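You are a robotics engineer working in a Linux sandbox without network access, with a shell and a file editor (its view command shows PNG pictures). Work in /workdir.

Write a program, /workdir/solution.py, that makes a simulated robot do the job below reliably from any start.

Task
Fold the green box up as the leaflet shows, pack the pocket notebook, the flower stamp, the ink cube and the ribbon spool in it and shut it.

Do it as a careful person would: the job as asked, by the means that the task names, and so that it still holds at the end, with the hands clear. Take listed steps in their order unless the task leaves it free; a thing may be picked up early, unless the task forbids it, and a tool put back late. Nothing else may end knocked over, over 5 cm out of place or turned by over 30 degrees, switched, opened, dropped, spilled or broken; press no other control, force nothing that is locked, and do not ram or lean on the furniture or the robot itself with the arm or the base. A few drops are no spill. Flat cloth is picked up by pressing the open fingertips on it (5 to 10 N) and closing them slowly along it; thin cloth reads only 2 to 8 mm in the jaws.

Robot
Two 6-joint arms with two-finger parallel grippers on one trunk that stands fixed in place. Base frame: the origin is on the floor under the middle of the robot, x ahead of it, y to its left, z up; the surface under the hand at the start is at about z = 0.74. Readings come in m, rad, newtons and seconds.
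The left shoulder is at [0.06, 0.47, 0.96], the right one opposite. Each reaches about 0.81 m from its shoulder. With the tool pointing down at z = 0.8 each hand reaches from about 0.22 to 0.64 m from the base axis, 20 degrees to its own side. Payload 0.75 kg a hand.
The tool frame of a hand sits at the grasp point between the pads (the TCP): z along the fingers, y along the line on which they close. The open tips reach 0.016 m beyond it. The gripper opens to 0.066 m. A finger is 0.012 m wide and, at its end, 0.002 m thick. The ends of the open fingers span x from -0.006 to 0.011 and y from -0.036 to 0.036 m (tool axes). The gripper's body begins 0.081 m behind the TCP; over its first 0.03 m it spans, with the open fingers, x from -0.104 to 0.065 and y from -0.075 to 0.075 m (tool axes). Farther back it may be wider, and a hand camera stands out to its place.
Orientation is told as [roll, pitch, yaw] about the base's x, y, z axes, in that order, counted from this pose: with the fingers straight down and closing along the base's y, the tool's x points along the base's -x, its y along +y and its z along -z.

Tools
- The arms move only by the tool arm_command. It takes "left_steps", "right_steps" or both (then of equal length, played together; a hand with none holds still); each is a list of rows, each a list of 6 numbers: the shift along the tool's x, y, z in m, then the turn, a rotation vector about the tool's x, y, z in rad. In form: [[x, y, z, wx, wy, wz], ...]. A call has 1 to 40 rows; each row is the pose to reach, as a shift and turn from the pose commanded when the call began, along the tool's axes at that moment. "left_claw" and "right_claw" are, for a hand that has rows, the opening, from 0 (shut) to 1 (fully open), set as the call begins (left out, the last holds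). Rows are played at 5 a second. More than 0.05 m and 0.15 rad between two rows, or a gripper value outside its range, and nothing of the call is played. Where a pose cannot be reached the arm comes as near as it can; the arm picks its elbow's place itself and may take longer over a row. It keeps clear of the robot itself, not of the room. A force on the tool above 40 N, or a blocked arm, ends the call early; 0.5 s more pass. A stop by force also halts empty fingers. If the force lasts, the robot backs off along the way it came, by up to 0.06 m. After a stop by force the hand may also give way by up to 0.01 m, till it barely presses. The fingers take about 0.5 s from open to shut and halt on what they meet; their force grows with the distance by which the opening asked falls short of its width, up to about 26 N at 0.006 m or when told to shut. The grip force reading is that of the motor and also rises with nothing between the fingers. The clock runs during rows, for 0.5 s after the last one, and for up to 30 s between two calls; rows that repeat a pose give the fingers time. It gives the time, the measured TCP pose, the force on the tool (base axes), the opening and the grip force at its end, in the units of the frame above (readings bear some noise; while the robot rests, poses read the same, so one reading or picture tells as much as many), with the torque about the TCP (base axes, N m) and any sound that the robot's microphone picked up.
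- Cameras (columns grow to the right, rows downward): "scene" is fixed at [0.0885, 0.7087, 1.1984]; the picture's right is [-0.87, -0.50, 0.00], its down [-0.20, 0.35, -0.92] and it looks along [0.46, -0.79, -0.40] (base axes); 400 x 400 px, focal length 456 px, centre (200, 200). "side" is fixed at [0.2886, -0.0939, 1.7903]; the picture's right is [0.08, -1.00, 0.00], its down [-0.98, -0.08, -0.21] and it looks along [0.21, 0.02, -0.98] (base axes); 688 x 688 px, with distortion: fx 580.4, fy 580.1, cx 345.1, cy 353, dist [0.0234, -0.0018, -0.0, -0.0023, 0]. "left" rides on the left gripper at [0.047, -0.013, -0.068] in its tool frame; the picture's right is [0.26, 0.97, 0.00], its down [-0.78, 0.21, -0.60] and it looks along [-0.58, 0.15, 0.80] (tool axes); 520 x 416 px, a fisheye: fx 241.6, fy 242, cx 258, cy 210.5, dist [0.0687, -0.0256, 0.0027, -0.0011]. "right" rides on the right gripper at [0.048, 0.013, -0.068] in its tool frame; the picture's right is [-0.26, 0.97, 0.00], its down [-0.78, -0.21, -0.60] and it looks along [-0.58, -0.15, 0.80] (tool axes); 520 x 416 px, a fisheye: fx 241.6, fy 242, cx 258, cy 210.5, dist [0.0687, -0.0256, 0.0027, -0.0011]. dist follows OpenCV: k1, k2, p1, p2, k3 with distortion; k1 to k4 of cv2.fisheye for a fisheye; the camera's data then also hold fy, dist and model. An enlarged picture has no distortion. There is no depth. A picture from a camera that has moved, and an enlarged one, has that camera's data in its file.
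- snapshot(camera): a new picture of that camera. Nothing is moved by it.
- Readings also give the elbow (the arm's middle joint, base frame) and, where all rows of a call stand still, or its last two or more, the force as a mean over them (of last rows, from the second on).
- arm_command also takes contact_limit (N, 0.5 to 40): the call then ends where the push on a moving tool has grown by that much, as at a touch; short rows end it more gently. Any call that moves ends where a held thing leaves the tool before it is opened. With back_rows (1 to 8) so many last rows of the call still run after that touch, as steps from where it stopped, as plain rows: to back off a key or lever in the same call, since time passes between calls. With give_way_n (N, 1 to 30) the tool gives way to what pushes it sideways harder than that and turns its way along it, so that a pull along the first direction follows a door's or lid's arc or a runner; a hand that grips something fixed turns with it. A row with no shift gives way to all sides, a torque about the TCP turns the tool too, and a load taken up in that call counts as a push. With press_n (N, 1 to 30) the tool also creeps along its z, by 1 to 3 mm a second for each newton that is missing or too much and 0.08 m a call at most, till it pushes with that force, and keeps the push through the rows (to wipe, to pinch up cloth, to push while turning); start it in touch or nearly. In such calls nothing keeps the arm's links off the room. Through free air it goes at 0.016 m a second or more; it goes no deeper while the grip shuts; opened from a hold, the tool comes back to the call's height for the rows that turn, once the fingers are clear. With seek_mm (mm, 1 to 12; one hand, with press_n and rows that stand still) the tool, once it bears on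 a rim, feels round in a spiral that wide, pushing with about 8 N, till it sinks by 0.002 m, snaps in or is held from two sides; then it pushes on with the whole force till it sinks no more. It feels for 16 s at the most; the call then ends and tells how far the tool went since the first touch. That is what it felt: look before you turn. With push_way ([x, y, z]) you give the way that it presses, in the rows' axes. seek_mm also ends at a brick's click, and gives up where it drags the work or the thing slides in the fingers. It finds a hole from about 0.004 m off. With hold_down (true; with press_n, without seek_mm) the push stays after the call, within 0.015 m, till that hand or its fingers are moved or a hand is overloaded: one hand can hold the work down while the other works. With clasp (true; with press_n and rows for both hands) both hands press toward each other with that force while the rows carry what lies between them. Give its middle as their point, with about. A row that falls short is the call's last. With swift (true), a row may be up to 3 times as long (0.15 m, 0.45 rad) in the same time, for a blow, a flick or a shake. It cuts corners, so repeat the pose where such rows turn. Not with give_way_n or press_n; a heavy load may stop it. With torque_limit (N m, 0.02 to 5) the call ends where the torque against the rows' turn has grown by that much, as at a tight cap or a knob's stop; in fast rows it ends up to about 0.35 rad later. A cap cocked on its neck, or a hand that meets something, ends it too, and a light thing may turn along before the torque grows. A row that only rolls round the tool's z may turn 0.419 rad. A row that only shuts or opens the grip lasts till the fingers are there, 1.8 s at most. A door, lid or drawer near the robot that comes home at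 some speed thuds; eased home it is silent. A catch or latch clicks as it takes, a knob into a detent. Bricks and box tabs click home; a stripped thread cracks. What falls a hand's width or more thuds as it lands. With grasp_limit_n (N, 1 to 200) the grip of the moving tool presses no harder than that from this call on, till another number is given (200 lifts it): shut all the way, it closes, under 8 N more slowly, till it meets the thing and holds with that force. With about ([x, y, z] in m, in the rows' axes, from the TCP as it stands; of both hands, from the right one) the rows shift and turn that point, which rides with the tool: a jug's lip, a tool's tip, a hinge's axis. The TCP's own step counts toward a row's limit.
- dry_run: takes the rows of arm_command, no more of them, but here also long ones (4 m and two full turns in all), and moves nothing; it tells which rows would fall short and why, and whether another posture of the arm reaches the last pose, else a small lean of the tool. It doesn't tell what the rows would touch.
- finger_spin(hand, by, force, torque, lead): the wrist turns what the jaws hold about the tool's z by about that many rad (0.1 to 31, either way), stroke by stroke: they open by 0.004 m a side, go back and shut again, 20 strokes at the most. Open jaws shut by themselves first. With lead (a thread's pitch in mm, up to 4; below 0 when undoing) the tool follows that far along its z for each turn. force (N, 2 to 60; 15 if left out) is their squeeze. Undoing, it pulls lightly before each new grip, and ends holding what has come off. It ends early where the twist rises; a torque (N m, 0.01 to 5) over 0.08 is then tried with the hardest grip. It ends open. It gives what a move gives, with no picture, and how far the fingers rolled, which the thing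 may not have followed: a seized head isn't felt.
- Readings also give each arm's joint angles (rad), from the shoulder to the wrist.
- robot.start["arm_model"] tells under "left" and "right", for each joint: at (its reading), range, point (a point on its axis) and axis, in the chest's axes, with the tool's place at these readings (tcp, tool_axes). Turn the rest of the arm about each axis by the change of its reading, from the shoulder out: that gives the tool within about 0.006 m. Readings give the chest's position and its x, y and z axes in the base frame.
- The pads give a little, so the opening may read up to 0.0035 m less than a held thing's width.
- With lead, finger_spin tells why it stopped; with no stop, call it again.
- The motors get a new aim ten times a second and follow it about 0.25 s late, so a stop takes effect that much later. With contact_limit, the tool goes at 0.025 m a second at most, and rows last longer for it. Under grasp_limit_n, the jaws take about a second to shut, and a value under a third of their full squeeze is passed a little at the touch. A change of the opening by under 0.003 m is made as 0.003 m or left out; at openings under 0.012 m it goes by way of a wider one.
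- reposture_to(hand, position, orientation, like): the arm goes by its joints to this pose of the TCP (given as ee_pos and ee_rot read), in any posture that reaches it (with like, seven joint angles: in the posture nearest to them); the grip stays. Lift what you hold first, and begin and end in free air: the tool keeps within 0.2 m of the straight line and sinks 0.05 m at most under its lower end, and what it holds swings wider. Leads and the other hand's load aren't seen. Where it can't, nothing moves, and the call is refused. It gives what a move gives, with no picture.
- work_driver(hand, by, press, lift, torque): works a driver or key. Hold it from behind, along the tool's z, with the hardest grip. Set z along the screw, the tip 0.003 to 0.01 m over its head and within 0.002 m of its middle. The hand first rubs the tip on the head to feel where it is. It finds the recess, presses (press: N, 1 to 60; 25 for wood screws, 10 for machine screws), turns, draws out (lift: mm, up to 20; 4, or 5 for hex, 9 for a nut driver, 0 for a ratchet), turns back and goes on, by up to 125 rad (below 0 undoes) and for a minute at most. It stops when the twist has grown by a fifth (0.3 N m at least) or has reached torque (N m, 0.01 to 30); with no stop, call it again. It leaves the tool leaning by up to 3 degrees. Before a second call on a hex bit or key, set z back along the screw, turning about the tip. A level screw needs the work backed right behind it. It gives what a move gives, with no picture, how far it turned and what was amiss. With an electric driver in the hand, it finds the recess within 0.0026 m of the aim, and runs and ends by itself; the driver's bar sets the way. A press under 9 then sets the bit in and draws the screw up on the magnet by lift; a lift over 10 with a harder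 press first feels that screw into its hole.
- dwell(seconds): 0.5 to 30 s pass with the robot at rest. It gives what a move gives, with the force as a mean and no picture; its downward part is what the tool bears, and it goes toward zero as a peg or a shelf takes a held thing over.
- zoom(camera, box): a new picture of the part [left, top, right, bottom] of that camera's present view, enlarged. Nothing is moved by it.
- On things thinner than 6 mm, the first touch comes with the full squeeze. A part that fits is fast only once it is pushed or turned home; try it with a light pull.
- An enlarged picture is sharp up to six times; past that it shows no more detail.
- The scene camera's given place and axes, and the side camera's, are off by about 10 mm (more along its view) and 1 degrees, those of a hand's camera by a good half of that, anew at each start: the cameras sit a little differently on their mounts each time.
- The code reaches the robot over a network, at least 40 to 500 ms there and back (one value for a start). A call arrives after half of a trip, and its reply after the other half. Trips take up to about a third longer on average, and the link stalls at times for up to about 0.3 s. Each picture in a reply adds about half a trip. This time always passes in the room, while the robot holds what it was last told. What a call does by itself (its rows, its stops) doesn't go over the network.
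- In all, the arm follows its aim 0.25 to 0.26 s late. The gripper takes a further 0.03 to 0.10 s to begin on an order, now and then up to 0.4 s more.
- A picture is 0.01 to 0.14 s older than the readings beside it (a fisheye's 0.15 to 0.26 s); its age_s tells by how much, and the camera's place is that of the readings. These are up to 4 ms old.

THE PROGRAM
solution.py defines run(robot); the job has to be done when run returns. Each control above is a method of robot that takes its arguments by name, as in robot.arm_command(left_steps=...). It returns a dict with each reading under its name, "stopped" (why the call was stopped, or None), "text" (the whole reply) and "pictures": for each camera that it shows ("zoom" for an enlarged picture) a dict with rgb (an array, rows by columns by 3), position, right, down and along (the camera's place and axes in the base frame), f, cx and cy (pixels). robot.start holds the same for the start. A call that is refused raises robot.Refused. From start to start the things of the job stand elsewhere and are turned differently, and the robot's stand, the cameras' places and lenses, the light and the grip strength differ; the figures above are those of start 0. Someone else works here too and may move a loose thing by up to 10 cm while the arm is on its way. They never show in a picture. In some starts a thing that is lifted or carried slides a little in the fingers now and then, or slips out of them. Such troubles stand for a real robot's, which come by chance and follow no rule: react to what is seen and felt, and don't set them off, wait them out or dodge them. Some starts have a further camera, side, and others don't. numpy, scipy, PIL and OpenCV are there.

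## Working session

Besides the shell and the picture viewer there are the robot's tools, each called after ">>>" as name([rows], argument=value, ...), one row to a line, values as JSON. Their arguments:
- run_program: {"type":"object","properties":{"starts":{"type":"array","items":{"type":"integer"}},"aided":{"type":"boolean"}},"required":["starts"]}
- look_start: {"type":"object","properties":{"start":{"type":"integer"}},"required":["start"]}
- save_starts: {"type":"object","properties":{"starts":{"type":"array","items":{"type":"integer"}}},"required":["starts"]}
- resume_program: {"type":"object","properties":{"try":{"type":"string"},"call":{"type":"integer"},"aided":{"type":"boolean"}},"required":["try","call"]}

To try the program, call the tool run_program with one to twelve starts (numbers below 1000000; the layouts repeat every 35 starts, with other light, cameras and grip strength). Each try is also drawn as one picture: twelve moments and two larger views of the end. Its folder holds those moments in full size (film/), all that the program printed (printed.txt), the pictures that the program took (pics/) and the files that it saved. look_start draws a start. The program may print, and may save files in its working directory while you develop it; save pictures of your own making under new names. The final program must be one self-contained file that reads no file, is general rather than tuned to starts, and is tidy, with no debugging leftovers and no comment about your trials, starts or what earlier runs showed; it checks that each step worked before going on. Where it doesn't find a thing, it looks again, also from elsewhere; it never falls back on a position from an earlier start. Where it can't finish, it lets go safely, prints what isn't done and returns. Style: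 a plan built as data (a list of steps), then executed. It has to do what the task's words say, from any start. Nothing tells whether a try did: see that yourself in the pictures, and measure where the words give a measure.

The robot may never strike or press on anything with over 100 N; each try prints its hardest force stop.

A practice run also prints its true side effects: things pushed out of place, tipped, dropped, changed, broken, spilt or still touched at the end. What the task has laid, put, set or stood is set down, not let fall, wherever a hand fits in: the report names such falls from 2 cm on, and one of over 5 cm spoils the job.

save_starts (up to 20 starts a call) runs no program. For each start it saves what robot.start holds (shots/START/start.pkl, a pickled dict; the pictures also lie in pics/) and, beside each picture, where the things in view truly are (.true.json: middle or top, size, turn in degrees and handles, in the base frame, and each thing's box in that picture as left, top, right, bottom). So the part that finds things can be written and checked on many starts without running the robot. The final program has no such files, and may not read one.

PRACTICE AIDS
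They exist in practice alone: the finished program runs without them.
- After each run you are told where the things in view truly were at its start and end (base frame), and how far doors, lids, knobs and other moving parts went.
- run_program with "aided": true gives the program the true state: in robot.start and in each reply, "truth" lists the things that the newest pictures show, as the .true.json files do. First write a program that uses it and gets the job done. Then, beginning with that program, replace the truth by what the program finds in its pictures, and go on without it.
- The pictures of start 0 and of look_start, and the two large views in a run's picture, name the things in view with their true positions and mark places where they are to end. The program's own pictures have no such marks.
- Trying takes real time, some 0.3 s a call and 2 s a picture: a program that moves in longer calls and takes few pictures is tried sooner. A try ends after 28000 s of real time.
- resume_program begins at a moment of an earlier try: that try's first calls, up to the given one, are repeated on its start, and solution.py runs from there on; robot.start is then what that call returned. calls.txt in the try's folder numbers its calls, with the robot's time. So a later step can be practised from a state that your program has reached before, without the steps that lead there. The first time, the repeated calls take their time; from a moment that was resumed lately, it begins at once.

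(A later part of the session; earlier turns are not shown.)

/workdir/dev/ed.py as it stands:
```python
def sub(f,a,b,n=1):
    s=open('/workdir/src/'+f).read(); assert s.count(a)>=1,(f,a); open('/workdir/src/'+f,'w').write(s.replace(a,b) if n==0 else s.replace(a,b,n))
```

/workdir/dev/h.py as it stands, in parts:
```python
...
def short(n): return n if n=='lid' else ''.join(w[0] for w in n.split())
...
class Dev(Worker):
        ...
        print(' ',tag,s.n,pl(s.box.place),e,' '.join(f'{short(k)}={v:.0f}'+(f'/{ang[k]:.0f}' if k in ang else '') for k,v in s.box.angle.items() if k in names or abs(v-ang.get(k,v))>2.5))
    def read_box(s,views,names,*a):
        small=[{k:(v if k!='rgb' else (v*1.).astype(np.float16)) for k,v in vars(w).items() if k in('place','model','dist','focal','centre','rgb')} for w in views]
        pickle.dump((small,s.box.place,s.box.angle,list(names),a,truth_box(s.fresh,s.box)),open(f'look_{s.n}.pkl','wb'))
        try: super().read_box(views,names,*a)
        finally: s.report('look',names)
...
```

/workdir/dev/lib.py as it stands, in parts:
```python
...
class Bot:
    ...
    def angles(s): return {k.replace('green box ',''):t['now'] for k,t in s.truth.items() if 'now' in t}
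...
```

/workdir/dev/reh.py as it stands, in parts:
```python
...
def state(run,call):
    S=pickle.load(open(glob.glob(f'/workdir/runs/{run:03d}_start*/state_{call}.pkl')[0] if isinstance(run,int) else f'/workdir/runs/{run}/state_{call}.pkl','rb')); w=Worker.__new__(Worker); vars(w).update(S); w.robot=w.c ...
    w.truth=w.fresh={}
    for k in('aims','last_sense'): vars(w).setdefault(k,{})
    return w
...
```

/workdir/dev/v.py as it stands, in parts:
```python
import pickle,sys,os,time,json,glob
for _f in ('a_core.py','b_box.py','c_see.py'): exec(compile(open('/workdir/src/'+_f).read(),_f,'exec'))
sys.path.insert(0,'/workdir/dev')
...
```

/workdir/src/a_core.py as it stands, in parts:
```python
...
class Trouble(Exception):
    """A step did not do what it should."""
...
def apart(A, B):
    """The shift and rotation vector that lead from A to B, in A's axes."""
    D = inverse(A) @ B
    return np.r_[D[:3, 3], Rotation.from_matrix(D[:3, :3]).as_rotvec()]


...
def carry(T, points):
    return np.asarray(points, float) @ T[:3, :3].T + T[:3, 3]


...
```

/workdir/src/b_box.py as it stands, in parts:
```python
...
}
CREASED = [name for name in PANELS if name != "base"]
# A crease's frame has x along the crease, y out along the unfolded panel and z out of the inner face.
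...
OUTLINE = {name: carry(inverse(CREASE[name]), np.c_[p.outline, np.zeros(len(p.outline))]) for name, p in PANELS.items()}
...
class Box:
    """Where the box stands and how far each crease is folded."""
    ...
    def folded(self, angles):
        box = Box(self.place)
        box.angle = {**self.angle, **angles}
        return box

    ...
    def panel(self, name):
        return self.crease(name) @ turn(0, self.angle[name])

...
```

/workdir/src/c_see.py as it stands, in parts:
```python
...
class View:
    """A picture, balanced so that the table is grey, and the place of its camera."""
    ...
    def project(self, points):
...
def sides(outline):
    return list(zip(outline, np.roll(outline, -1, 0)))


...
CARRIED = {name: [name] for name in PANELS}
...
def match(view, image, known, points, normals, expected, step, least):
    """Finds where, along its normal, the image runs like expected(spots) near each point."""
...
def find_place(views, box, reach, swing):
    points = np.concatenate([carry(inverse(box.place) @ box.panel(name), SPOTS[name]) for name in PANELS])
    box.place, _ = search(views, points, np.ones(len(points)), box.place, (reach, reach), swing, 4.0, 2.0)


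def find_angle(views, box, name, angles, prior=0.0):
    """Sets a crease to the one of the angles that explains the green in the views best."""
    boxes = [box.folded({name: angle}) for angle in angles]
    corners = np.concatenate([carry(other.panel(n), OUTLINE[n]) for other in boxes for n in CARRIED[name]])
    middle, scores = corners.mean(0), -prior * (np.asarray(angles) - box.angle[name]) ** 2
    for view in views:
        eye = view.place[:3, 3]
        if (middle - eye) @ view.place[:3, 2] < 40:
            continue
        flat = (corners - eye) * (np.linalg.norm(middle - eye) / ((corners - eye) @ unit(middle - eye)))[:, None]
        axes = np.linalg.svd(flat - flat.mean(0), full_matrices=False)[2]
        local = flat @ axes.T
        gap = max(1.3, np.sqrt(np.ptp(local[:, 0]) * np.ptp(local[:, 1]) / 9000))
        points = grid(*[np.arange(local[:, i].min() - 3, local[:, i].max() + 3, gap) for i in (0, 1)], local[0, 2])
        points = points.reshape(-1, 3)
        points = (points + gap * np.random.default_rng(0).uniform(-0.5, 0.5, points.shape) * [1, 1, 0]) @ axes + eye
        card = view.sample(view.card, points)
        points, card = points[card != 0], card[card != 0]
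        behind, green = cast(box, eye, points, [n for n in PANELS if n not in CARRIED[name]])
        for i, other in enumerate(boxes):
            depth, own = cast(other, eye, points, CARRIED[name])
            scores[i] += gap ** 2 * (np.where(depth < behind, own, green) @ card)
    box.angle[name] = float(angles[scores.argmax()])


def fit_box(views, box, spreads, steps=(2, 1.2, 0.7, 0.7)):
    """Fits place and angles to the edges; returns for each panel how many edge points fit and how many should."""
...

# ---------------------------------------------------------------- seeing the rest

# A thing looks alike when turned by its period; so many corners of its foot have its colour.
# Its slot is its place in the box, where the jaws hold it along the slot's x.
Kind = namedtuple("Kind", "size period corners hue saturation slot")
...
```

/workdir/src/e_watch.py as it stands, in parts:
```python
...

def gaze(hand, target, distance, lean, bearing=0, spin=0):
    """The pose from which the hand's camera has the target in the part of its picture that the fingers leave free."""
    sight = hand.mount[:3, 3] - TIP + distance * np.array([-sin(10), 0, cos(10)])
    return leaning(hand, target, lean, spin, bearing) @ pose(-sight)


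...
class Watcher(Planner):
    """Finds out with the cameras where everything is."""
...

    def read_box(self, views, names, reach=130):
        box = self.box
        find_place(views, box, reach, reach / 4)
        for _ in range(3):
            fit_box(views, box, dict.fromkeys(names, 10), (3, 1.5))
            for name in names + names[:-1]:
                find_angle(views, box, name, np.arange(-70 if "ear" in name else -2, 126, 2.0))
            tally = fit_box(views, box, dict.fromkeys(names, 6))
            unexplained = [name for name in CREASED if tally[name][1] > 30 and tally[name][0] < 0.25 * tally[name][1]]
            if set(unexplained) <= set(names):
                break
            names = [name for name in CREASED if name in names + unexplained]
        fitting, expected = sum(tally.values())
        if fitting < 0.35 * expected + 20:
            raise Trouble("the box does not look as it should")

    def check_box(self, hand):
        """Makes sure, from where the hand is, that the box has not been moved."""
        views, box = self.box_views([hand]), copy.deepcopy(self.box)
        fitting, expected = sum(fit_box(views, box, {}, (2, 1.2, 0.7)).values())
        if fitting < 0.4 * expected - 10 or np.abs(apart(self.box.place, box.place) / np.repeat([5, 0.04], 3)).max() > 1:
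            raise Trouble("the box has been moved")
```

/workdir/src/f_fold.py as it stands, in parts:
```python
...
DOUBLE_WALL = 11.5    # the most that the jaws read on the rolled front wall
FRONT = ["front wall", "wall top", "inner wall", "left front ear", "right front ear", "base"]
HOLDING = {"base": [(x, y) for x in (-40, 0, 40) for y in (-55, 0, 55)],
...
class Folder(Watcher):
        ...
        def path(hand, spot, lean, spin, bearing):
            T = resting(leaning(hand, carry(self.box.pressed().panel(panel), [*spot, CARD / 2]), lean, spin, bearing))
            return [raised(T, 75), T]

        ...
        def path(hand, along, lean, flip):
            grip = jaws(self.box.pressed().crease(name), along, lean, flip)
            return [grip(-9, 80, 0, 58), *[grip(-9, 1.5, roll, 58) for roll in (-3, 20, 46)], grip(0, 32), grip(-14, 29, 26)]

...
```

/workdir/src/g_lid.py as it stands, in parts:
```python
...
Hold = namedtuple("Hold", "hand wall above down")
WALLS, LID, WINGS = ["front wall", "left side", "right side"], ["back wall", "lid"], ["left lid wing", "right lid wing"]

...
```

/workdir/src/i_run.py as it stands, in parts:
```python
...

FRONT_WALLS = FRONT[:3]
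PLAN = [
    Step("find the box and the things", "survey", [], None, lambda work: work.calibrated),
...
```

```bash
cd /workdir; for f in runs/0[7-9]*/trace.txt runs/1*/trace.txt; do grep -H -E "pinch:(84|86|88|89|7[0-9]|8[0-9]|9[0-9])<" $f | grep -v -E "settle|press" | sed -e 's/runs.//' -e 's/_start0.trace.txt//' -e 's/<start_fold:[0-9]*//' ; done | awk '{print}' | cut -c1-100 | tail -90
```

```text
100:861 1425s pinch:88 | l* [-87 235 19] m[-2 8 -15] F[-14 4 4] w29 g0
100:862 1426s pinch:89 | l* [-87 228 35] m[-1 2 -3] F[6 -2 -5] w29 g0
100:863 1428s pinch:90 | l* [-88 223 62] m[0 0 0] F[17 -3 -5] w54 g0
100:868 1433s pinch:80 | l* [-102 229 26] m[-2 1 -1] F[2 -1 2] w51 g0
100:873 1439s pinch:84 | l* [-111 236 3] m[-10 7 -18] F[-3 1 1] w31 g0
100:874 1444s pinch:86 | l* [-91 240 15] m[-2 12 -18] F[-14 2 3] w31 g0
100:875 1448s pinch:88 | l* [-88 236 20] m[-3 9 -15] F[-15 3 3] w31 g0
100:876 1449s pinch:89 | l* [-88 228 33] m[-3 2 -4] F[-1 0 -5] w31 g0
100:877 1450s pinch:90 | l* [-88 223 63] m[-1 0 0] F[17 -3 -5] w54 g0
100:882 1455s pinch:80 | l* [-103 228 25] m[-2 0 -1] F[-9 2 4] w51 g0
100:887 1461s pinch:84 | l* [-109 236 3] m[-8 6 -17] F[1 0 2] w29 g0
100:888 1467s pinch:86 | l* [-92 238 12] m[-4 11 -19] F[-14 3 4] w29 g0
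100:889 1469s pinch:88 | l* [-84 235 35] m[1 7 2] F[-13 2 2] w29 g0
100:933 1534s pinch:80 | l* [-102 232 26] m[-1 0 0] F[1 -2 4] w51 g0
100:938 1540s pinch:84 | l* [-105 247 4] m[-4 14 -16] F[-4 4 2] w31 g0
100:939 1546s pinch:86 | l* [-85 244 16] m[4 12 -16] F[-10 7 3] w28 g0
100:940 1550s pinch:88 | l* [-84 241 21] m[3 9 -13] F[-10 8 4] w28 g0
100:941 1551s pinch:89 | l* [-88 233 32] m[-1 2 -4] F[3 -2 -6] w28 g0
100:942 1552s pinch:90 | l* [-90 227 62] m[-1 0 0] F[13 -11 -5] w54 g0
100:947 1557s pinch:80 | l* [-102 233 25] m[-1 0 0] F[2 -2 3] w51 g0
100:951 1562s pinch:84 | l* [-106 246 4] m[-6 12 -16] F[1 -1 3] w31 g0
100:952 1567s pinch:86 | l* [-87 243 16] m[2 11 -15] F[-12 8 4] w28 g0
100:953 1571s pinch:88 | l* [-86 238 21] m[1 7 -14] F[-14 8 2] w28 g0
100:954 1572s pinch:89 | l* [-88 233 32] m[-2 2 -5] F[0 -1 -6] w28 g0
100:955 1574s pinch:90 | l* [-89 227 62] m[0 0 0] F[16 -11 -4] w54 g0
100:960 1578s pinch:80 | l* [-102 233 25] m[-1 0 0] F[2 -1 2] w51 g0
100:964 1583s pinch:84 | l* [-109 246 2] m[-8 12 -18] F[-1 0 2] w29 g0
100:965 1589s pinch:86 | l* [-88 242 16] m[2 10 -15] F[-13 8 2] w29 g0
100:966 1592s pinch:88 | l* [-84 237 26] m[3 5 -7] F[-23 12 8] w29 g0
100:967 1594s pinch:89 | l* [-88 233 32] m[-2 2 -4] F[2 -2 -5] w29 g0
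100:968 1595s pinch:90 | l* [-89 227 61] m[0 -1 0] F[17 -10 -4] w54 g0
100:973 1600s pinch:80 | l* [-102 233 25] m[-2 0 0] F[1 -2 3] w51 g0
100:980 1608s pinch:84 | l* [-111 244 2] m[-10 10 -17] F[-3 2 3] w31 g0
100:981 1613s pinch:86 | l* [-89 240 16] m[1 8 -15] F[-15 7 3] w28 g0
100:1028 1687s pinch:80 | l* [-101 233 28] m[0 1 0] F[1 -2 4] w51 g0
100:1032 1692s pinch:84 | l* [-105 248 7] m[-5 15 -17] F[0 -1 2] w31 g0
100:1033 1698s pinch:86 | l* [-85 243 19] m[4 12 -16] F[-10 7 2] w28 g0
100:1034 1702s pinch:88 | l* [-84 239 23] m[2 9 -14] F[-12 9 4] w28 g0
100:1035 1703s pinch:89 | l* [-86 232 37] m[1 2 -3] F[11 -8 -6] w28 g0
100:1036 1704s pinch:90 | l* [-90 228 65] m[-1 1 0] F[14 -10 -5] w54 g0
100:1041 1710s pinch:80 | l* [-102 234 25] m[-1 1 0] F[1 -2 3] w51 g0
100:1046 1716s pinch:84 | l* [-105 246 4] m[-4 12 -16] F[-1 -2 2] w32 g0
100:1047 1721s pinch:86 | l* [-85 244 15] m[4 12 -16] F[-11 6 3] w28 g0
100:1048 1725s pinch:88 | l* [-84 240 20] m[3 8 -14] F[-14 8 2] w28 g0
100:1049 1726s pinch:89 | l* [-87 234 33] m[-1 3 -3] F[11 -7 -7] w28 g0
100:1050 1728s pinch:90 | l* [-90 228 61] m[-1 1 -1] F[15 -10 -5] w54 g0
100:1055 1733s pinch:80 | l* [-102 234 25] m[-1 1 0] F[2 -1 4] w51 g0
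100:1060 1739s pinch:84 | l* [-107 243 4] m[-6 10 -16] F[-4 3 3] w31 g0
100:1061 1745s pinch:86 | l* [-87 243 15] m[2 11 -15] F[-12 7 3] w28 g0
100:1062 1748s pinch:88 | l* [-86 240 20] m[1 8 -13] F[-15 8 3] w28 g0
100:1063 1750s pinch:89 | l* [-88 234 32] m[-1 3 -4] F[0 1 -5] w28 g0
100:1064 1751s pinch:90 | l* [-89 229 61] m[0 1 0] F[17 -9 -4] w54 g0
100:1069 1757s pinch:80 | l* [-102 234 24] m[-1 1 0] F[3 -3 3] w51 g0
100:1075 1764s pinch:84 | l* [-108 241 4] m[-7 8 -15] F[-2 2 2] w29 g0
100:1076 1769s pinch:86 | l* [-88 241 15] m[1 9 -16] F[-14 7 4] w29 g0
100:1120 1843s pinch:80 | l* [-102 233 25] m[-1 0 0] F[1 -1 2] w51 g0
100:1126 1850s pinch:84 | l* [-103 244 5] m[-2 10 -15] F[-2 0 3] w31 g0
100:1127 1855s pinch:86 | l* [-84 243 16] m[5 11 -15] F[-10 8 2] w28 g0
100:1128 1859s pinch:88 | l* [-84 240 21] m[3 8 -13] F[-12 8 4] w28 g0
100:1129 1860s pinch:89 | l* [-88 233 32] m[-1 1 -4] F[2 -2 -6] w28 g0
100:1130 1861s pinch:90 | l* [-90 227 61] m[-1 -1 0] F[13 -10 -5] w54 g0
100:1135 1866s pinch:80 | l* [-102 233 25] m[-1 1 0] F[1 -2 4] w51 g0
100:1141 1873s pinch:84 | l* [-106 247 4] m[-5 13 -15] F[0 -1 2] w31 g0
100:1142 1879s pinch:86 | l* [-86 244 17] m[3 12 -14] F[-11 8 2] w28 g0
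100:1143 1882s pinch:88 | l* [-85 239 21] m[1 8 -13] F[-13 9 4] w28 g0
100:1144 1884s pinch:89 | l* [-88 232 33] m[-1 1 -3] F[1 0 -5] w28 g0
100:1145 1885s pinch:90 | l* [-90 226 61] m[-1 -1 0] F[15 -10 -5] w54 g0
100:1150 1890s pinch:80 | l* [-101 232 25] m[-1 0 0] F[2 -2 3] w51 g0
100:1154 1895s pinch:84 | l* [-109 246 3] m[-8 12 -17] F[-3 2 2] w29 g0
100:1155 1900s pinch:86 | l* [-88 242 16] m[1 10 -15] F[-14 8 3] w29 g0
100:1156 1902s pinch:88 | l* [-84 235 32] m[3 4 -2] F[16 -7 -3] w29 g0
101:793 1309s pinch:80 | l* [-100 221 7] m[0 1 1] F[2 -1 3] w52 g0
101:800 1316s pinch:84 | l* [-98 219 -1] m[3 -1 -1] F[-4 2 14] w45 g10
101:801 1322s pinch:86 | l* [-96 219 12] m[-3 -1 -3] F[-6 0 19] w39 g8
101:802 1326s pinch:88 | l* [-95 219 15] m[-5 -1 -3] F[-13 6 16] w35 g9
101:803 1328s pinch:89 | l* [-91 221 20] m[-1 1 0] F[-1 0 0] w30 g0
101:804 1329s pinch:89 | l* [-91 221 20] m[-1 1 0] F[-2 1 -2] w30 g0
101:805 1330s pinch:90 | l* [-94 221 42] m[-2 1 -3] F[13 -9 -5] w54 g0
101:931 1551s pinch:80 | l* [100 219 7] m[0 -1 1] F[-5 4 3] w51 g0
101:938 1559s pinch:84 | l* [100 220 -1] m[0 0 -2] F[10 -6 25] w44 g9
101:939 1565s pinch:86 | l* [92 223 11] m[0 3 -3] F[4 -1 15] w32 g0
101:940 1569s pinch:88 | l* [88 222 11] m[-2 2 -6] F[6 -4 13] w27 g0
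101:941 1570s pinch:89 | l* [87 223 17] m[-3 3 -3] F[4 -2 -7] w29 g0
101:942 1572s pinch:90 | l* [91 220 43] m[-1 0 -2] F[0 1 -7] w54 g0
102:929 1549s pinch:80 | l* [99 219 6] m[-2 -1 0] F[-11 8 3] w51 g0
102:935 1556s pinch:84 | l* [100 220 -1] m[0 0 -2] F[-6 6 23] w46 g10
102:936 1562s pinch:86 | l* [90 223 9] m[-4 3 -6] F[7 -5 15] w27 g0
102:937 1566s pinch:88 | l* [87 222 11] m[-3 2 -7] F[4 -4 12] w27 g0
102:938 1567s pinch:89 | l* [86 224 14] m[-4 4 -6] F[2 -3 -7] w30 g0
102:939 1568s pinch:90 | l* [91 221 42] m[-2 1 -3] F[0 1 -7] w55 g0
```

View /workdir/start0/pics/000_right.png

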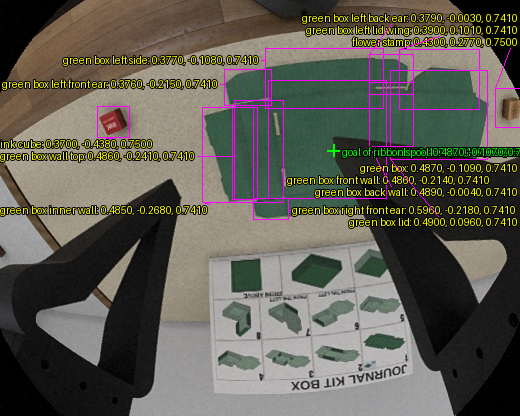

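```bash
cd /workdir; for f in runs/0[789]*/trace.txt; do python3 - "$f" <<'E'
import sys,re
f=sys.argv[1]; out=[]
for l in open(f):
    m=re.match(r'(\d+) \d+s pinch:(\d+)<\S+ .*?[lr]\* \[(\S+) (\S+) (\S+)\] m\[(\S+) (\S+) (\S+)\] F\[(\S+) (\S+) (\S+)\] w(\d+) g(\d+)',l)
    if m: out.append(m.groups())
cur=[]
def flush():
    if cur: print(f[5:8],cur[0][0],f'({cur[0][2]},{cur[0][3]})',' | '.join(f'z{c[4]} m{c[7]} F{c[10]} w{c[11]} g{c[12]}' for c in cur[1:]))
for o in out:
    if cur and int(o[1])<int(cur[-1][1]): flush(); cur=[]
    cur.append(o)
flush()
E
done | cut -c1-190
```

```text
084 518 (0,-154) z0 m0 F24 w60 g7 | z17 m-1 F23 w54 g8 | z19 m-3 F15 w46 g9 | z23 m-2 F-6 w43 g0 | z50 m0 F-4 w66 g0
090 763 (-17,300) z-1 m-1 F17 w46 g10 | z12 m-3 F19 w37 g7 | z14 m-3 F14 w36 g10 | z20 m-1 F1 w29 g0 | z25 m5 F-6 w29 g0 | z52 m7 F-4 w53 g0
090 865 (-102,242) z-1 m-1 F19 w47 g10 | z13 m-1 F20 w40 g8 | z15 m-2 F17 w36 g9 | z21 m1 F0 w30 g0 | z28 m8 F-6 w30 g0 | z54 m8 F-4 w54 g0
090 1008 (100,233) z-1 m-1 F26 w48 g9 | z9 m-6 F17 w28 g0 | z12 m-6 F13 w28 g0 | z14 m-6 F-7 w31 g0 | z44 m-2 F-6 w54 g0
```

```bash
cd /workdir; ls -t dev | head -30; cat dev/reh.py; cat dev/ed.py; cat runs/099*/log.txt 2>/dev/null | head -20; ls runs/099*/; grep -n "look\|While" runs/099*/printed.txt | head -20
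```

```text
m.png
__pycache__
h.py
reh.py
ed.py
maps.py
build.sh
t6.py
t4.py
t5.py
t3.py
t2.py
t1.py
v.py
col.py
m2.png
cal0.pkl
exp2.py
exp.py
ctr
tab2.py
lib.py
head.py
idn.py
cal4.py
fing.py
cal3.py
cal2.py
cal1.py
vis.py
import sys; sys.path.insert(0,'/workdir/dev')
from h import *
import h as H
def state(run,call):
    S=pickle.load(open(glob.glob(f'/workdir/runs/{run:03d}_start*/state_{call}.pkl')[0] if isinstance(run,int) else f'/workdir/runs/{run}/state_{call}.pkl','rb')); w=Worker.__new__(Worker); vars(w).update(S); w.robot=w.cameras=None
    w.truth=w.fresh={}
    for k in('aims','last_sense'): vars(w).setdefault(k,{})
    return w
def base_state():
    w=state(78,78)
    for hand in w.hands: hand.offsets*=0; hand.base=np.eye(4)
    return w
class Loud(Rehearsal):
    def choose(s,c): s.log.append(fmt(c[0])); return super().choose(c)
    def rate(s,a,args):
        s.log=[]
        try: getattr(s,a)(*args)
        except Trouble as t: s.worst=-1.; s.log.append(str(t))
        return s
if __name__=='__main__':
    w=state(sys.argv[1] if '_' in sys.argv[1] else int(sys.argv[1]),int(sys.argv[2]))
    for st in PLAN[int(sys.argv[3]):int(sys.argv[4]) if len(sys.argv)>4 else None]:
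        t=time.time(); r=Loud(w).rate(st.action,st.arguments); print(f'{PLAN.index(st)} {st.title}: {r.worst:.2f} {time.time()-t:.1f}s',r.log)
        w.box,w.things=r.box,r.things
def sub(f,a,b,n=1):
    s=open('/workdir/src/'+f).read(); assert s.count(a)>=1,(f,a); open('/workdir/src/'+f,'w').write(s.replace(a,b) if n==0 else s.replace(a,b,n))
calls.txt
cams.pkl
film
film.png
look_753.pkl
look_780.pkl
look_796.pkl
look_819.pkl
look_844.pkl
look_869.pkl
look_894.pkl
look_919.pkl
look_944.pkl
pics
printed.txt
solution.py
state_707.pkl
state_821.pkl
state_946.pkl
trace.txt
9:  look 753 (399,-69,-8.0) err(-0.4,-0.0,0.1) 
12:  look 780 (409,82,6.7) err(0.8,73.0,11.5) rs=96/90 ls=67/90 rfe=-1/88 rbe=-20/87 lbe=-4/88 fw=17/54 wt=-7/47 iw=49/75 bw=2/45 lid=0
13:While trying to fold the back wall up: the box does not look as it should.
14:  look 796 (400,-32,-4.6) err(0.9,-35.1,-1.6) ls=85/90 lfe=98/88 rbe=32/87 lbe=104/88 fw=17/53 wt=-7/47 iw=49/75 bw=-1/42 lid=1/-0
17:While trying to fold the back wall up: the box has been moved.
18:  look 819 (398,-33,-4.7) err(0.4,-0.6,0.2) lfe=26/87 wt=-6/47 iw=121/75 bw=41/41 lid=0/0
23:While trying to lay the lid back on the table: the arm stopped in row 2 (right hand): the force on the tool passed its limit at 43 N.
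24:  look 844 (400,-25,-4.4) err(-0.0,-0.6,0.2) lfe=26/88 wt=-6/44 iw=120/79 bw=40/40 lid=-0/-0
28:While trying to lay the lid back on the table: the arm stopped in row 2 (right hand): the force on the tool passed its limit at 47 N.
29:  look 869 (403,-18,-4.0) err(0.5,-0.7,0.2) lfe=25/88 fw=19/52 wt=-6/44 iw=121/78 bw=39/39 lid=0/-1
33:While trying to lay the lid back on the table: the arm stopped in row 2 (right hand): the force on the tool passed its limit at 42 N.
34:  look 894 (407,-10,-3.6) err(0.1,-0.8,0.2) lfe=24/88 fw=20/52 wt=-7/45 iw=121/77 bw=38/39 lid=0/-1
38:While trying to lay the lid back on the table: the arm stopped in row 2 (right hand): the force on the tool passed its limit at 46 N.
39:  look 919 (411,-5,-3.3) err(0.7,-0.6,0.2) lfe=24/88 fw=22/52 wt=-7/46 iw=121/77 bw=38/39 lid=0/-1
43:While trying to lay the lid back on the table: the arm stopped in row 2 (right hand): the force on the tool passed its limit at 42 N.
44:  look 944 (414,3,-2.7) err(0.5,-0.6,0.2) lfe=23/88 fw=22/52 wt=-7/45 iw=121/78 bw=38/39 lid=-0/-1
```

```bash
cd /workdir; mkdir -p old/src5 && cp src/* old/src5/; cat dev/t6.py | head -40; ls runs/*/look_*.pkl | wc -l; ls runs/*/look_*.pkl | cut -d/ -f2 | uniq -c | tr '\n' ' '; df -h /workdir | tail -1
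```

```text
from v import *
st,data=pickle.load(open('/workdir/runs/005_start0/cal.pkl','rb')); print(st.keys() if 0 else '',len(data))
ts={t['name']:t for t in st['truth']}; B=true_place(ts)
hands=[Hand(n,st) for n in ('left','right')]; white={n:table_colour(st['pictures'][n]) for n in ('left','right')}
blank=Box(shift(15,-10,0)@B@turn(2,2)); S=[]; V=[]; t=time.time()
sel=int(sys.argv[1])
for h,r in data[::sel]:
    if h not in white: continue
    hand=hands[h=='right']; p=r['pictures'][h]; q=hand.solve_as_read(camera_pose(p)@inverse(hand.given_mount)); v=View(p,hand.camera(q),white[h])
    H,n=place_on_blank(v,blank,70,12); S.append((hand,q,inverse(blank.place)@v.place,whitening(H,(0.3,0.001)))); V.append(v); print(int(n),end=' ')
print(time.time()-t)
F=[see_fingers(h,[v for v,s in zip(V,S) if s[0] is h]) for h in hands]
m=fit_arms(hands,blank,S,F); print(m,time.time()-t); print(apart(B,blank.place)*[1,1,1,57,57,57])
cal=pickle.load(open('/workdir/dev/cal0.pkl','rb'))
def mm(T): T=T.copy(); T[:3,3]*=1000; return T
for h,f in zip(hands,F):
    print(np.degrees(h.offsets),apart(h.given_mount,h.mount)*[1,1,1,57,57,57],apart(f[0],h.mount)*[1,1,1,57,57,57])
    o=Hand(h.name,st); c=cal[h.name]; o.offsets=c['dq']; o.base=mm(c['base']); o.tip=mm(c['tool'])@pose(TIP); rng=np.random.default_rng(0); E=[]
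    for i in range(300):
        T=shift(rng.uniform(350,500),rng.uniform(-150,150),760)@turn(2,rng.uniform(0,360))@turn(1,rng.uniform(0,50))@DOWN@turn(2,rng.uniform(0,360)); q=h.solve(T)
        if h.margin(q[None])>0.05: E.append((inverse(blank.place)@h.at(q)-inverse(raised(mm(cal['B']),-1.5))@o.at(q))[:3,3])
    print('vs old',np.mean(E,0),np.std(E,0))
164
      6 079_start0      16 080_start0       2 081_start0      13 082_start0       8 084_start0       1 086_start0       1 087_start0       1 088_start0       1 089_start0      14 090_start0       1 091_start0       1 093_start0       2 094_start0       1 095_start0       5 096_start0      15 097_start0       5 098_start1       3 098_start14       5 098_start2       4 098_start23       5 098_start28       3 098_start32       9 099_start0      23 100_start0      12 101_start0       7 102_start0 /dev/vda        252G  4.2G   77G   6% /
```

```bash
cd /workdir; cat > /tmp/e1.py <<'E'
import sys; sys.path.insert(0,'/workdir/dev')
from ed import sub
sub('c_see.py','''def find_angle(views, box, name, angles, prior=0.0):
    """Sets a crease to the one of the angles that explains the green in the views best."""
    boxes = [box.folded({name: angle}) for angle in angles]
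    corners = np.concatenate([carry(other.panel(n), OUTLINE[n]) for other in boxes for n in CARRIED[name]])
    middle, scores = corners.mean(0), -prior * (np.asarray(angles) - box.angle[name]) ** 2
''','''def find_angles(views, box, ranges):
    """Sets a crease, and some of those beyond it, to the mix of angles that explains the green in the views best."""
    name = next(iter(ranges))
    boxes = [box.folded(dict(zip(ranges, angles))) for angles in itertools.product(*ranges.values())]
    corners = np.concatenate([carry(other.panel(n), OUTLINE[n]) for other in boxes for n in CARRIED[name]])
    middle, scores = corners.mean(0), np.zeros(len(boxes))
''')
sub('c_see.py','''    box.angle[name] = float(angles[scores.argmax()])
''','''    box.angle = boxes[scores.argmax()].angle
''')
sub('c_see.py','''

# ---------------------------------------------------------------- seeing the rest
''','''

def explain(views, box, names, reach, chains=()):
    """Fits the box to the views, searching the named creases and first the chains of creases anew.

    Returns how many edge points fit, how many should, and the panels that do not fit.
    """
    find_place(views, box, reach, reach / 4)
    for ranges in chains * 2:
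        find_angles(views, box, ranges)
        find_place(views, box, reach, reach / 4)
    for _ in range(3):
        fit_box(views, box, dict.fromkeys(names, 10), (3, 1.5))
        for name in names + names[:-1]:
            find_angles(views, box, {name: np.arange(-70 if "ear" in name else -2, 126, 2.0)})
        tally = fit_box(views, box, dict.fromkeys(names, 6))
        unexplained = [name for name in CREASED if tally[name][1] > 30 and tally[name][0] < 0.25 * tally[name][1]]
        if set(unexplained) <= set(names):
            break
        names = [name for name in CREASED if name in names + unexplained]
    return *sum(tally.values()), unexplained


# ---------------------------------------------------------------- seeing the rest
''')
s=open('/workdir/src/e_watch.py').read()
a=s.index('    def read_box'); b=s.index('    def check_box')
s=s[:a]+'''    def read_box(self, views, names, reach=130):
        """Fits the box to the views; where it fits badly, also with the front and the lid in any other state."""
        box = self.box.folded({})
        fitting, expected, unexplained = explain(views, box, names, reach)
        if unexplained or fitting < 0.55 * expected:
            other = self.box.folded({})
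            fit = explain(views, other, [name for name in CREASED if name in names + FRONT_WALLS + LID], 130, CHAINS)
            if fit[0] - 0.3 * fit[1] > 1.1 * (fitting - 0.3 * expected) + 20:
                box, (fitting, expected, _) = other, fit
        if fitting < 0.35 * expected + 20:
            raise Trouble("the box does not look as it should")
        self.box = box

'''+s[b:]
s=s.replace('''def gaze(''','''CHAINS = ({"back wall": range(0, 91, 15), "lid": (0, 15, 35, 55, 72, 90)},
          {"front wall": (0, 25, 50, 70, 90), "wall top": (0, 40, 77), "inner wall": (0, 30, 60, 80, 103)})


def gaze(''')
open('/workdir/src/e_watch.py','w').write(s)
sub('b_box.py','CREASED = [','FRONT_WALLS, LID = ["front wall", "wall top", "inner wall"], ["back wall", "lid"]\nCREASED = [')
sub('i_run.py','FRONT_WALLS = FRONT[:3]\n','')
sub('g_lid.py','WALLS, LID, WINGS = ["front wall", "left side", "right side"], ["back wall", "lid"], ["left lid wing", "right lid wing"]','WALLS = ["front wall", "left side", "right side"]')
sub('f_fold.py','FRONT = ["front wall", "wall top", "inner wall", "left front ear", "right front ear", "base"]','FRONT = [*FRONT_WALLS, "left front ear", "right front ear", "base"]')
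E
python3 /tmp/e1.py; grep -n "find_angle\b\|WINGS" src/* ; cat > dev/looks.py <<'E'
import sys; sys.path.insert(0,'/workdir/dev')
from h import *
def load(f):
    small,place,angle,names,a,(ang,tplace)=pickle.load(open(f,'rb')); views=[]
    for d in small:
        v=View(dict(rgb=d['rgb'].astype(np.float32),f=d['focal'][0],fy=d['focal'][1],cx=d['centre'][0]+.5,cy=d['centre'][1]+.5,model=d['model'],dist=d['dist']),d['place'],np.ones(3)); views.append(v)
    box=Box(place); box.angle=dict(angle)
    return views,box,names,a,ang,tplace
def errs(box,ang,tplace):
    d=apart(tplace,box.place) if tplace is not None else np.zeros(6)
    return f'd({d[0]:.0f},{d[1]:.0f},{np.degrees(d[5]):.0f}) '+' '.join(f'{short(k)}={v:.0f}/{ang[k]:.0f}' for k,v in box.angle.items() if abs(v-ang.get(k,v))>3.5)
if __name__=='__main__':
    import h as H
    for f in sys.argv[1:]:
        views,box,names,a,ang,tplace=load(f); w=Watcher.__new__(Watcher); w.box=box; t=time.time(); log=[]
        def ex(*A,orig=explain,**k):
            r=orig(*A,**k); log.append(f'{r[0]}/{r[1]}'+''.join(' '+short(n) for n in r[2])); return r
        H.explain=ex
        try: w.read_box(views,names,*a); r=''
        except Trouble: r='FAIL'
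        print(f.split('runs/')[1].replace('_start','s').replace('/look_',':')[:-4],len(views),'|'.join(log),r,errs(w.box,ang,tplace),f'{time.time()-t:.0f}s',flush=True)
E
(python3 dev/looks.py runs/099*/look_{753,780}.pkl runs/102*/look_{921,943}.pkl runs/097*/look*.pkl > /tmp/a.txt &  python3 dev/looks.py runs/080*/look*.pkl runs/084*/look*.pkl > /tmp/b.txt; wait); cat /tmp/a.txt /tmp/b.txt
```

```text
099s0:753 4 785/960  d(-3,6,1)  2s
099s0:780 4 100/1022 rs ls rfe lfe rbe lbe iw bw rlw lf|121/943 rs ls rfe rbe lbe fw iw rlw FAIL d(1,-72,-2) fw=90/54 wt=83/47 iw=98/75 48s
102s0:921 4 860/1051  d(-2,6,1) wt=83/77 iw=98/102 3s
102s0:943 3 119/873 rs rfe rbe lbe fw iw lid lf|8/213 rs lid FAIL d(-40,8,-3) iw=98/102 rlw=25/15 29s
097s0:1115 4 994/1205  d(-1,5,1) wt=52/81 2s
097s0:1142 4 952/1182  d(-1,5,1) wt=52/78 6s
097s0:1172 4 1025/1271  d(-2,6,1) wt=52/78 3s
097s0:1196 4 1013/1266  d(-2,6,1) wt=53/78 3s
097s0:1219 4 1018/1261  d(-3,6,1) wt=53/77 iw=98/102 3s
097s0:1244 4 973/1253  d(-3,6,1) wt=54/77 iw=98/102 3s
097s0:1260 4 971/1257  d(-3,6,1) wt=54/77 iw=98/102 4s
097s0:1278 4 988/1260  d(-3,6,1) wt=54/77 iw=98/102 3s
097s0:1306 4 976/1249  d(-3,6,1) wt=55/77 iw=98/102 3s
097s0:1345 4 265/898 ls lbe bw lid llw|678/900  d(-1,6,1) wt=73/77 iw=56/102 rlw=84/75 39s
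097s0:1386 4 705/886  d(-1,5,1) wt=56/76 iw=98/102 14s
097s0:1420 3 353/426  d(-2,5,1) rbe=86/90 wt=56/76 iw=98/102 7s
097s0:1447 4 638/862  d(-1,5,1) wt=57/76 iw=98/102 13s
097s0:1461 4 642/860  d(-1,5,1) wt=57/76 iw=98/102 4s
097s0:1477 4 635/858  d(-1,5,1) wt=57/76 iw=98/102 4s
080s0:108 4 986/1071  d(-2,6,1)  1s
080s0:140 4 977/1072  d(-2,7,1)  1s
080s0:169 4 910/1102  d(-2,7,1)  2s
080s0:195 4 917/1037  d(-1,7,1)  2s
080s0:233 4 1049/1224  d(-1,7,1)  5s
080s0:271 4 1139/1276  d(-1,7,1)  5s
080s0:303 4 1173/1292  d(-1,6,1)  3s
080s0:323 3 761/842  d(-1,7,1)  2s
080s0:340 4 910/1023  d(-1,6,1)  5s
080s0:376 4 952/1104  d(-2,6,1)  6s
080s0:410 4 1012/1207  d(-2,6,1)  7s
080s0:446 4 851/1052  d(-2,6,1)  7s
080s0:482 4 835/1039  d(-2,6,1)  7s
080s0:517 4 856/1073  d(-2,6,1)  6s
080s0:551 4 866/1067  d(-2,6,1)  6s
080s0:588 4 887/1091  d(-2,6,1)  6s
084s0:530 3 620/738  d(-3,5,1)  1s
084s0:540 4 907/1101  d(-2,6,1)  4s
084s0:576 4 889/1166  d(-2,5,1) fw=52/48 wt=7/35 iw=52/28 5s
084s0:638 4 837/1149  d(-2,6,1) wt=75/50 iw=8/36 10s
084s0:703 4 638/928  d(-4,5,1) lfe=90/86 wt=95/55 iw=-2/42 5s
084s0:767 4 671/1116 iw|714/1105  d(-4,7,1) rfe=70/87 lfe=90/86 fw=57/52 wt=2/55 iw=103/50 35s
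084s0:800 4 674/1085 iw|713/1098  d(-4,7,1) rfe=73/87 lfe=90/86 wt=10/55 iw=98/50 24s
084s0:816 4 658/1026 iw|724/1032  d(-4,6,1) rfe=73/87 wt=48/55 iw=60/50 27s
```

```bash
cd /workdir; cat > dev/show.py <<'E'
from looks import *
def draw(views,boxes,out,w=500):
    ims=[]
    for v in views:
        im=np.ascontiguousarray(np.clip(v.rgb,0,255).astype(np.uint8)[...,::-1])
        for b,c in zip(boxes,[(0,0,255),(0,255,255),(255,0,0)]):
            for n in PANELS:
                P=carry(b.panel(n),OUTLINE[n]); P=np.concatenate([np.linspace(a,c_,8) for a,c_ in sides(P)])
                cv2.polylines(im,[np.clip(v.project(P),-3000,3000).round().astype(np.int32)],True,c,1)
        ims.append(cv2.resize(im,(w,int(w*.8))))
    while len(ims)%2: ims.append(0*ims[0])
    cv2.imwrite(out,np.vstack([np.hstack(ims[i:i+2]) for i in range(0,len(ims),2)]))
if __name__=='__main__':
    views,box,names,a,ang,tplace=load(sys.argv[1]); w=Watcher.__new__(Watcher); w.box=box.folded({})
    if len(sys.argv)>2:
        try: w.read_box(views,names,*a)
        except Trouble: pass
    draw(views,[w.box],'/workdir/dev/m.png')
E
cd dev; python3 show.py ../runs/099_start0/look_780.pkl
```

```text
(no output)
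```

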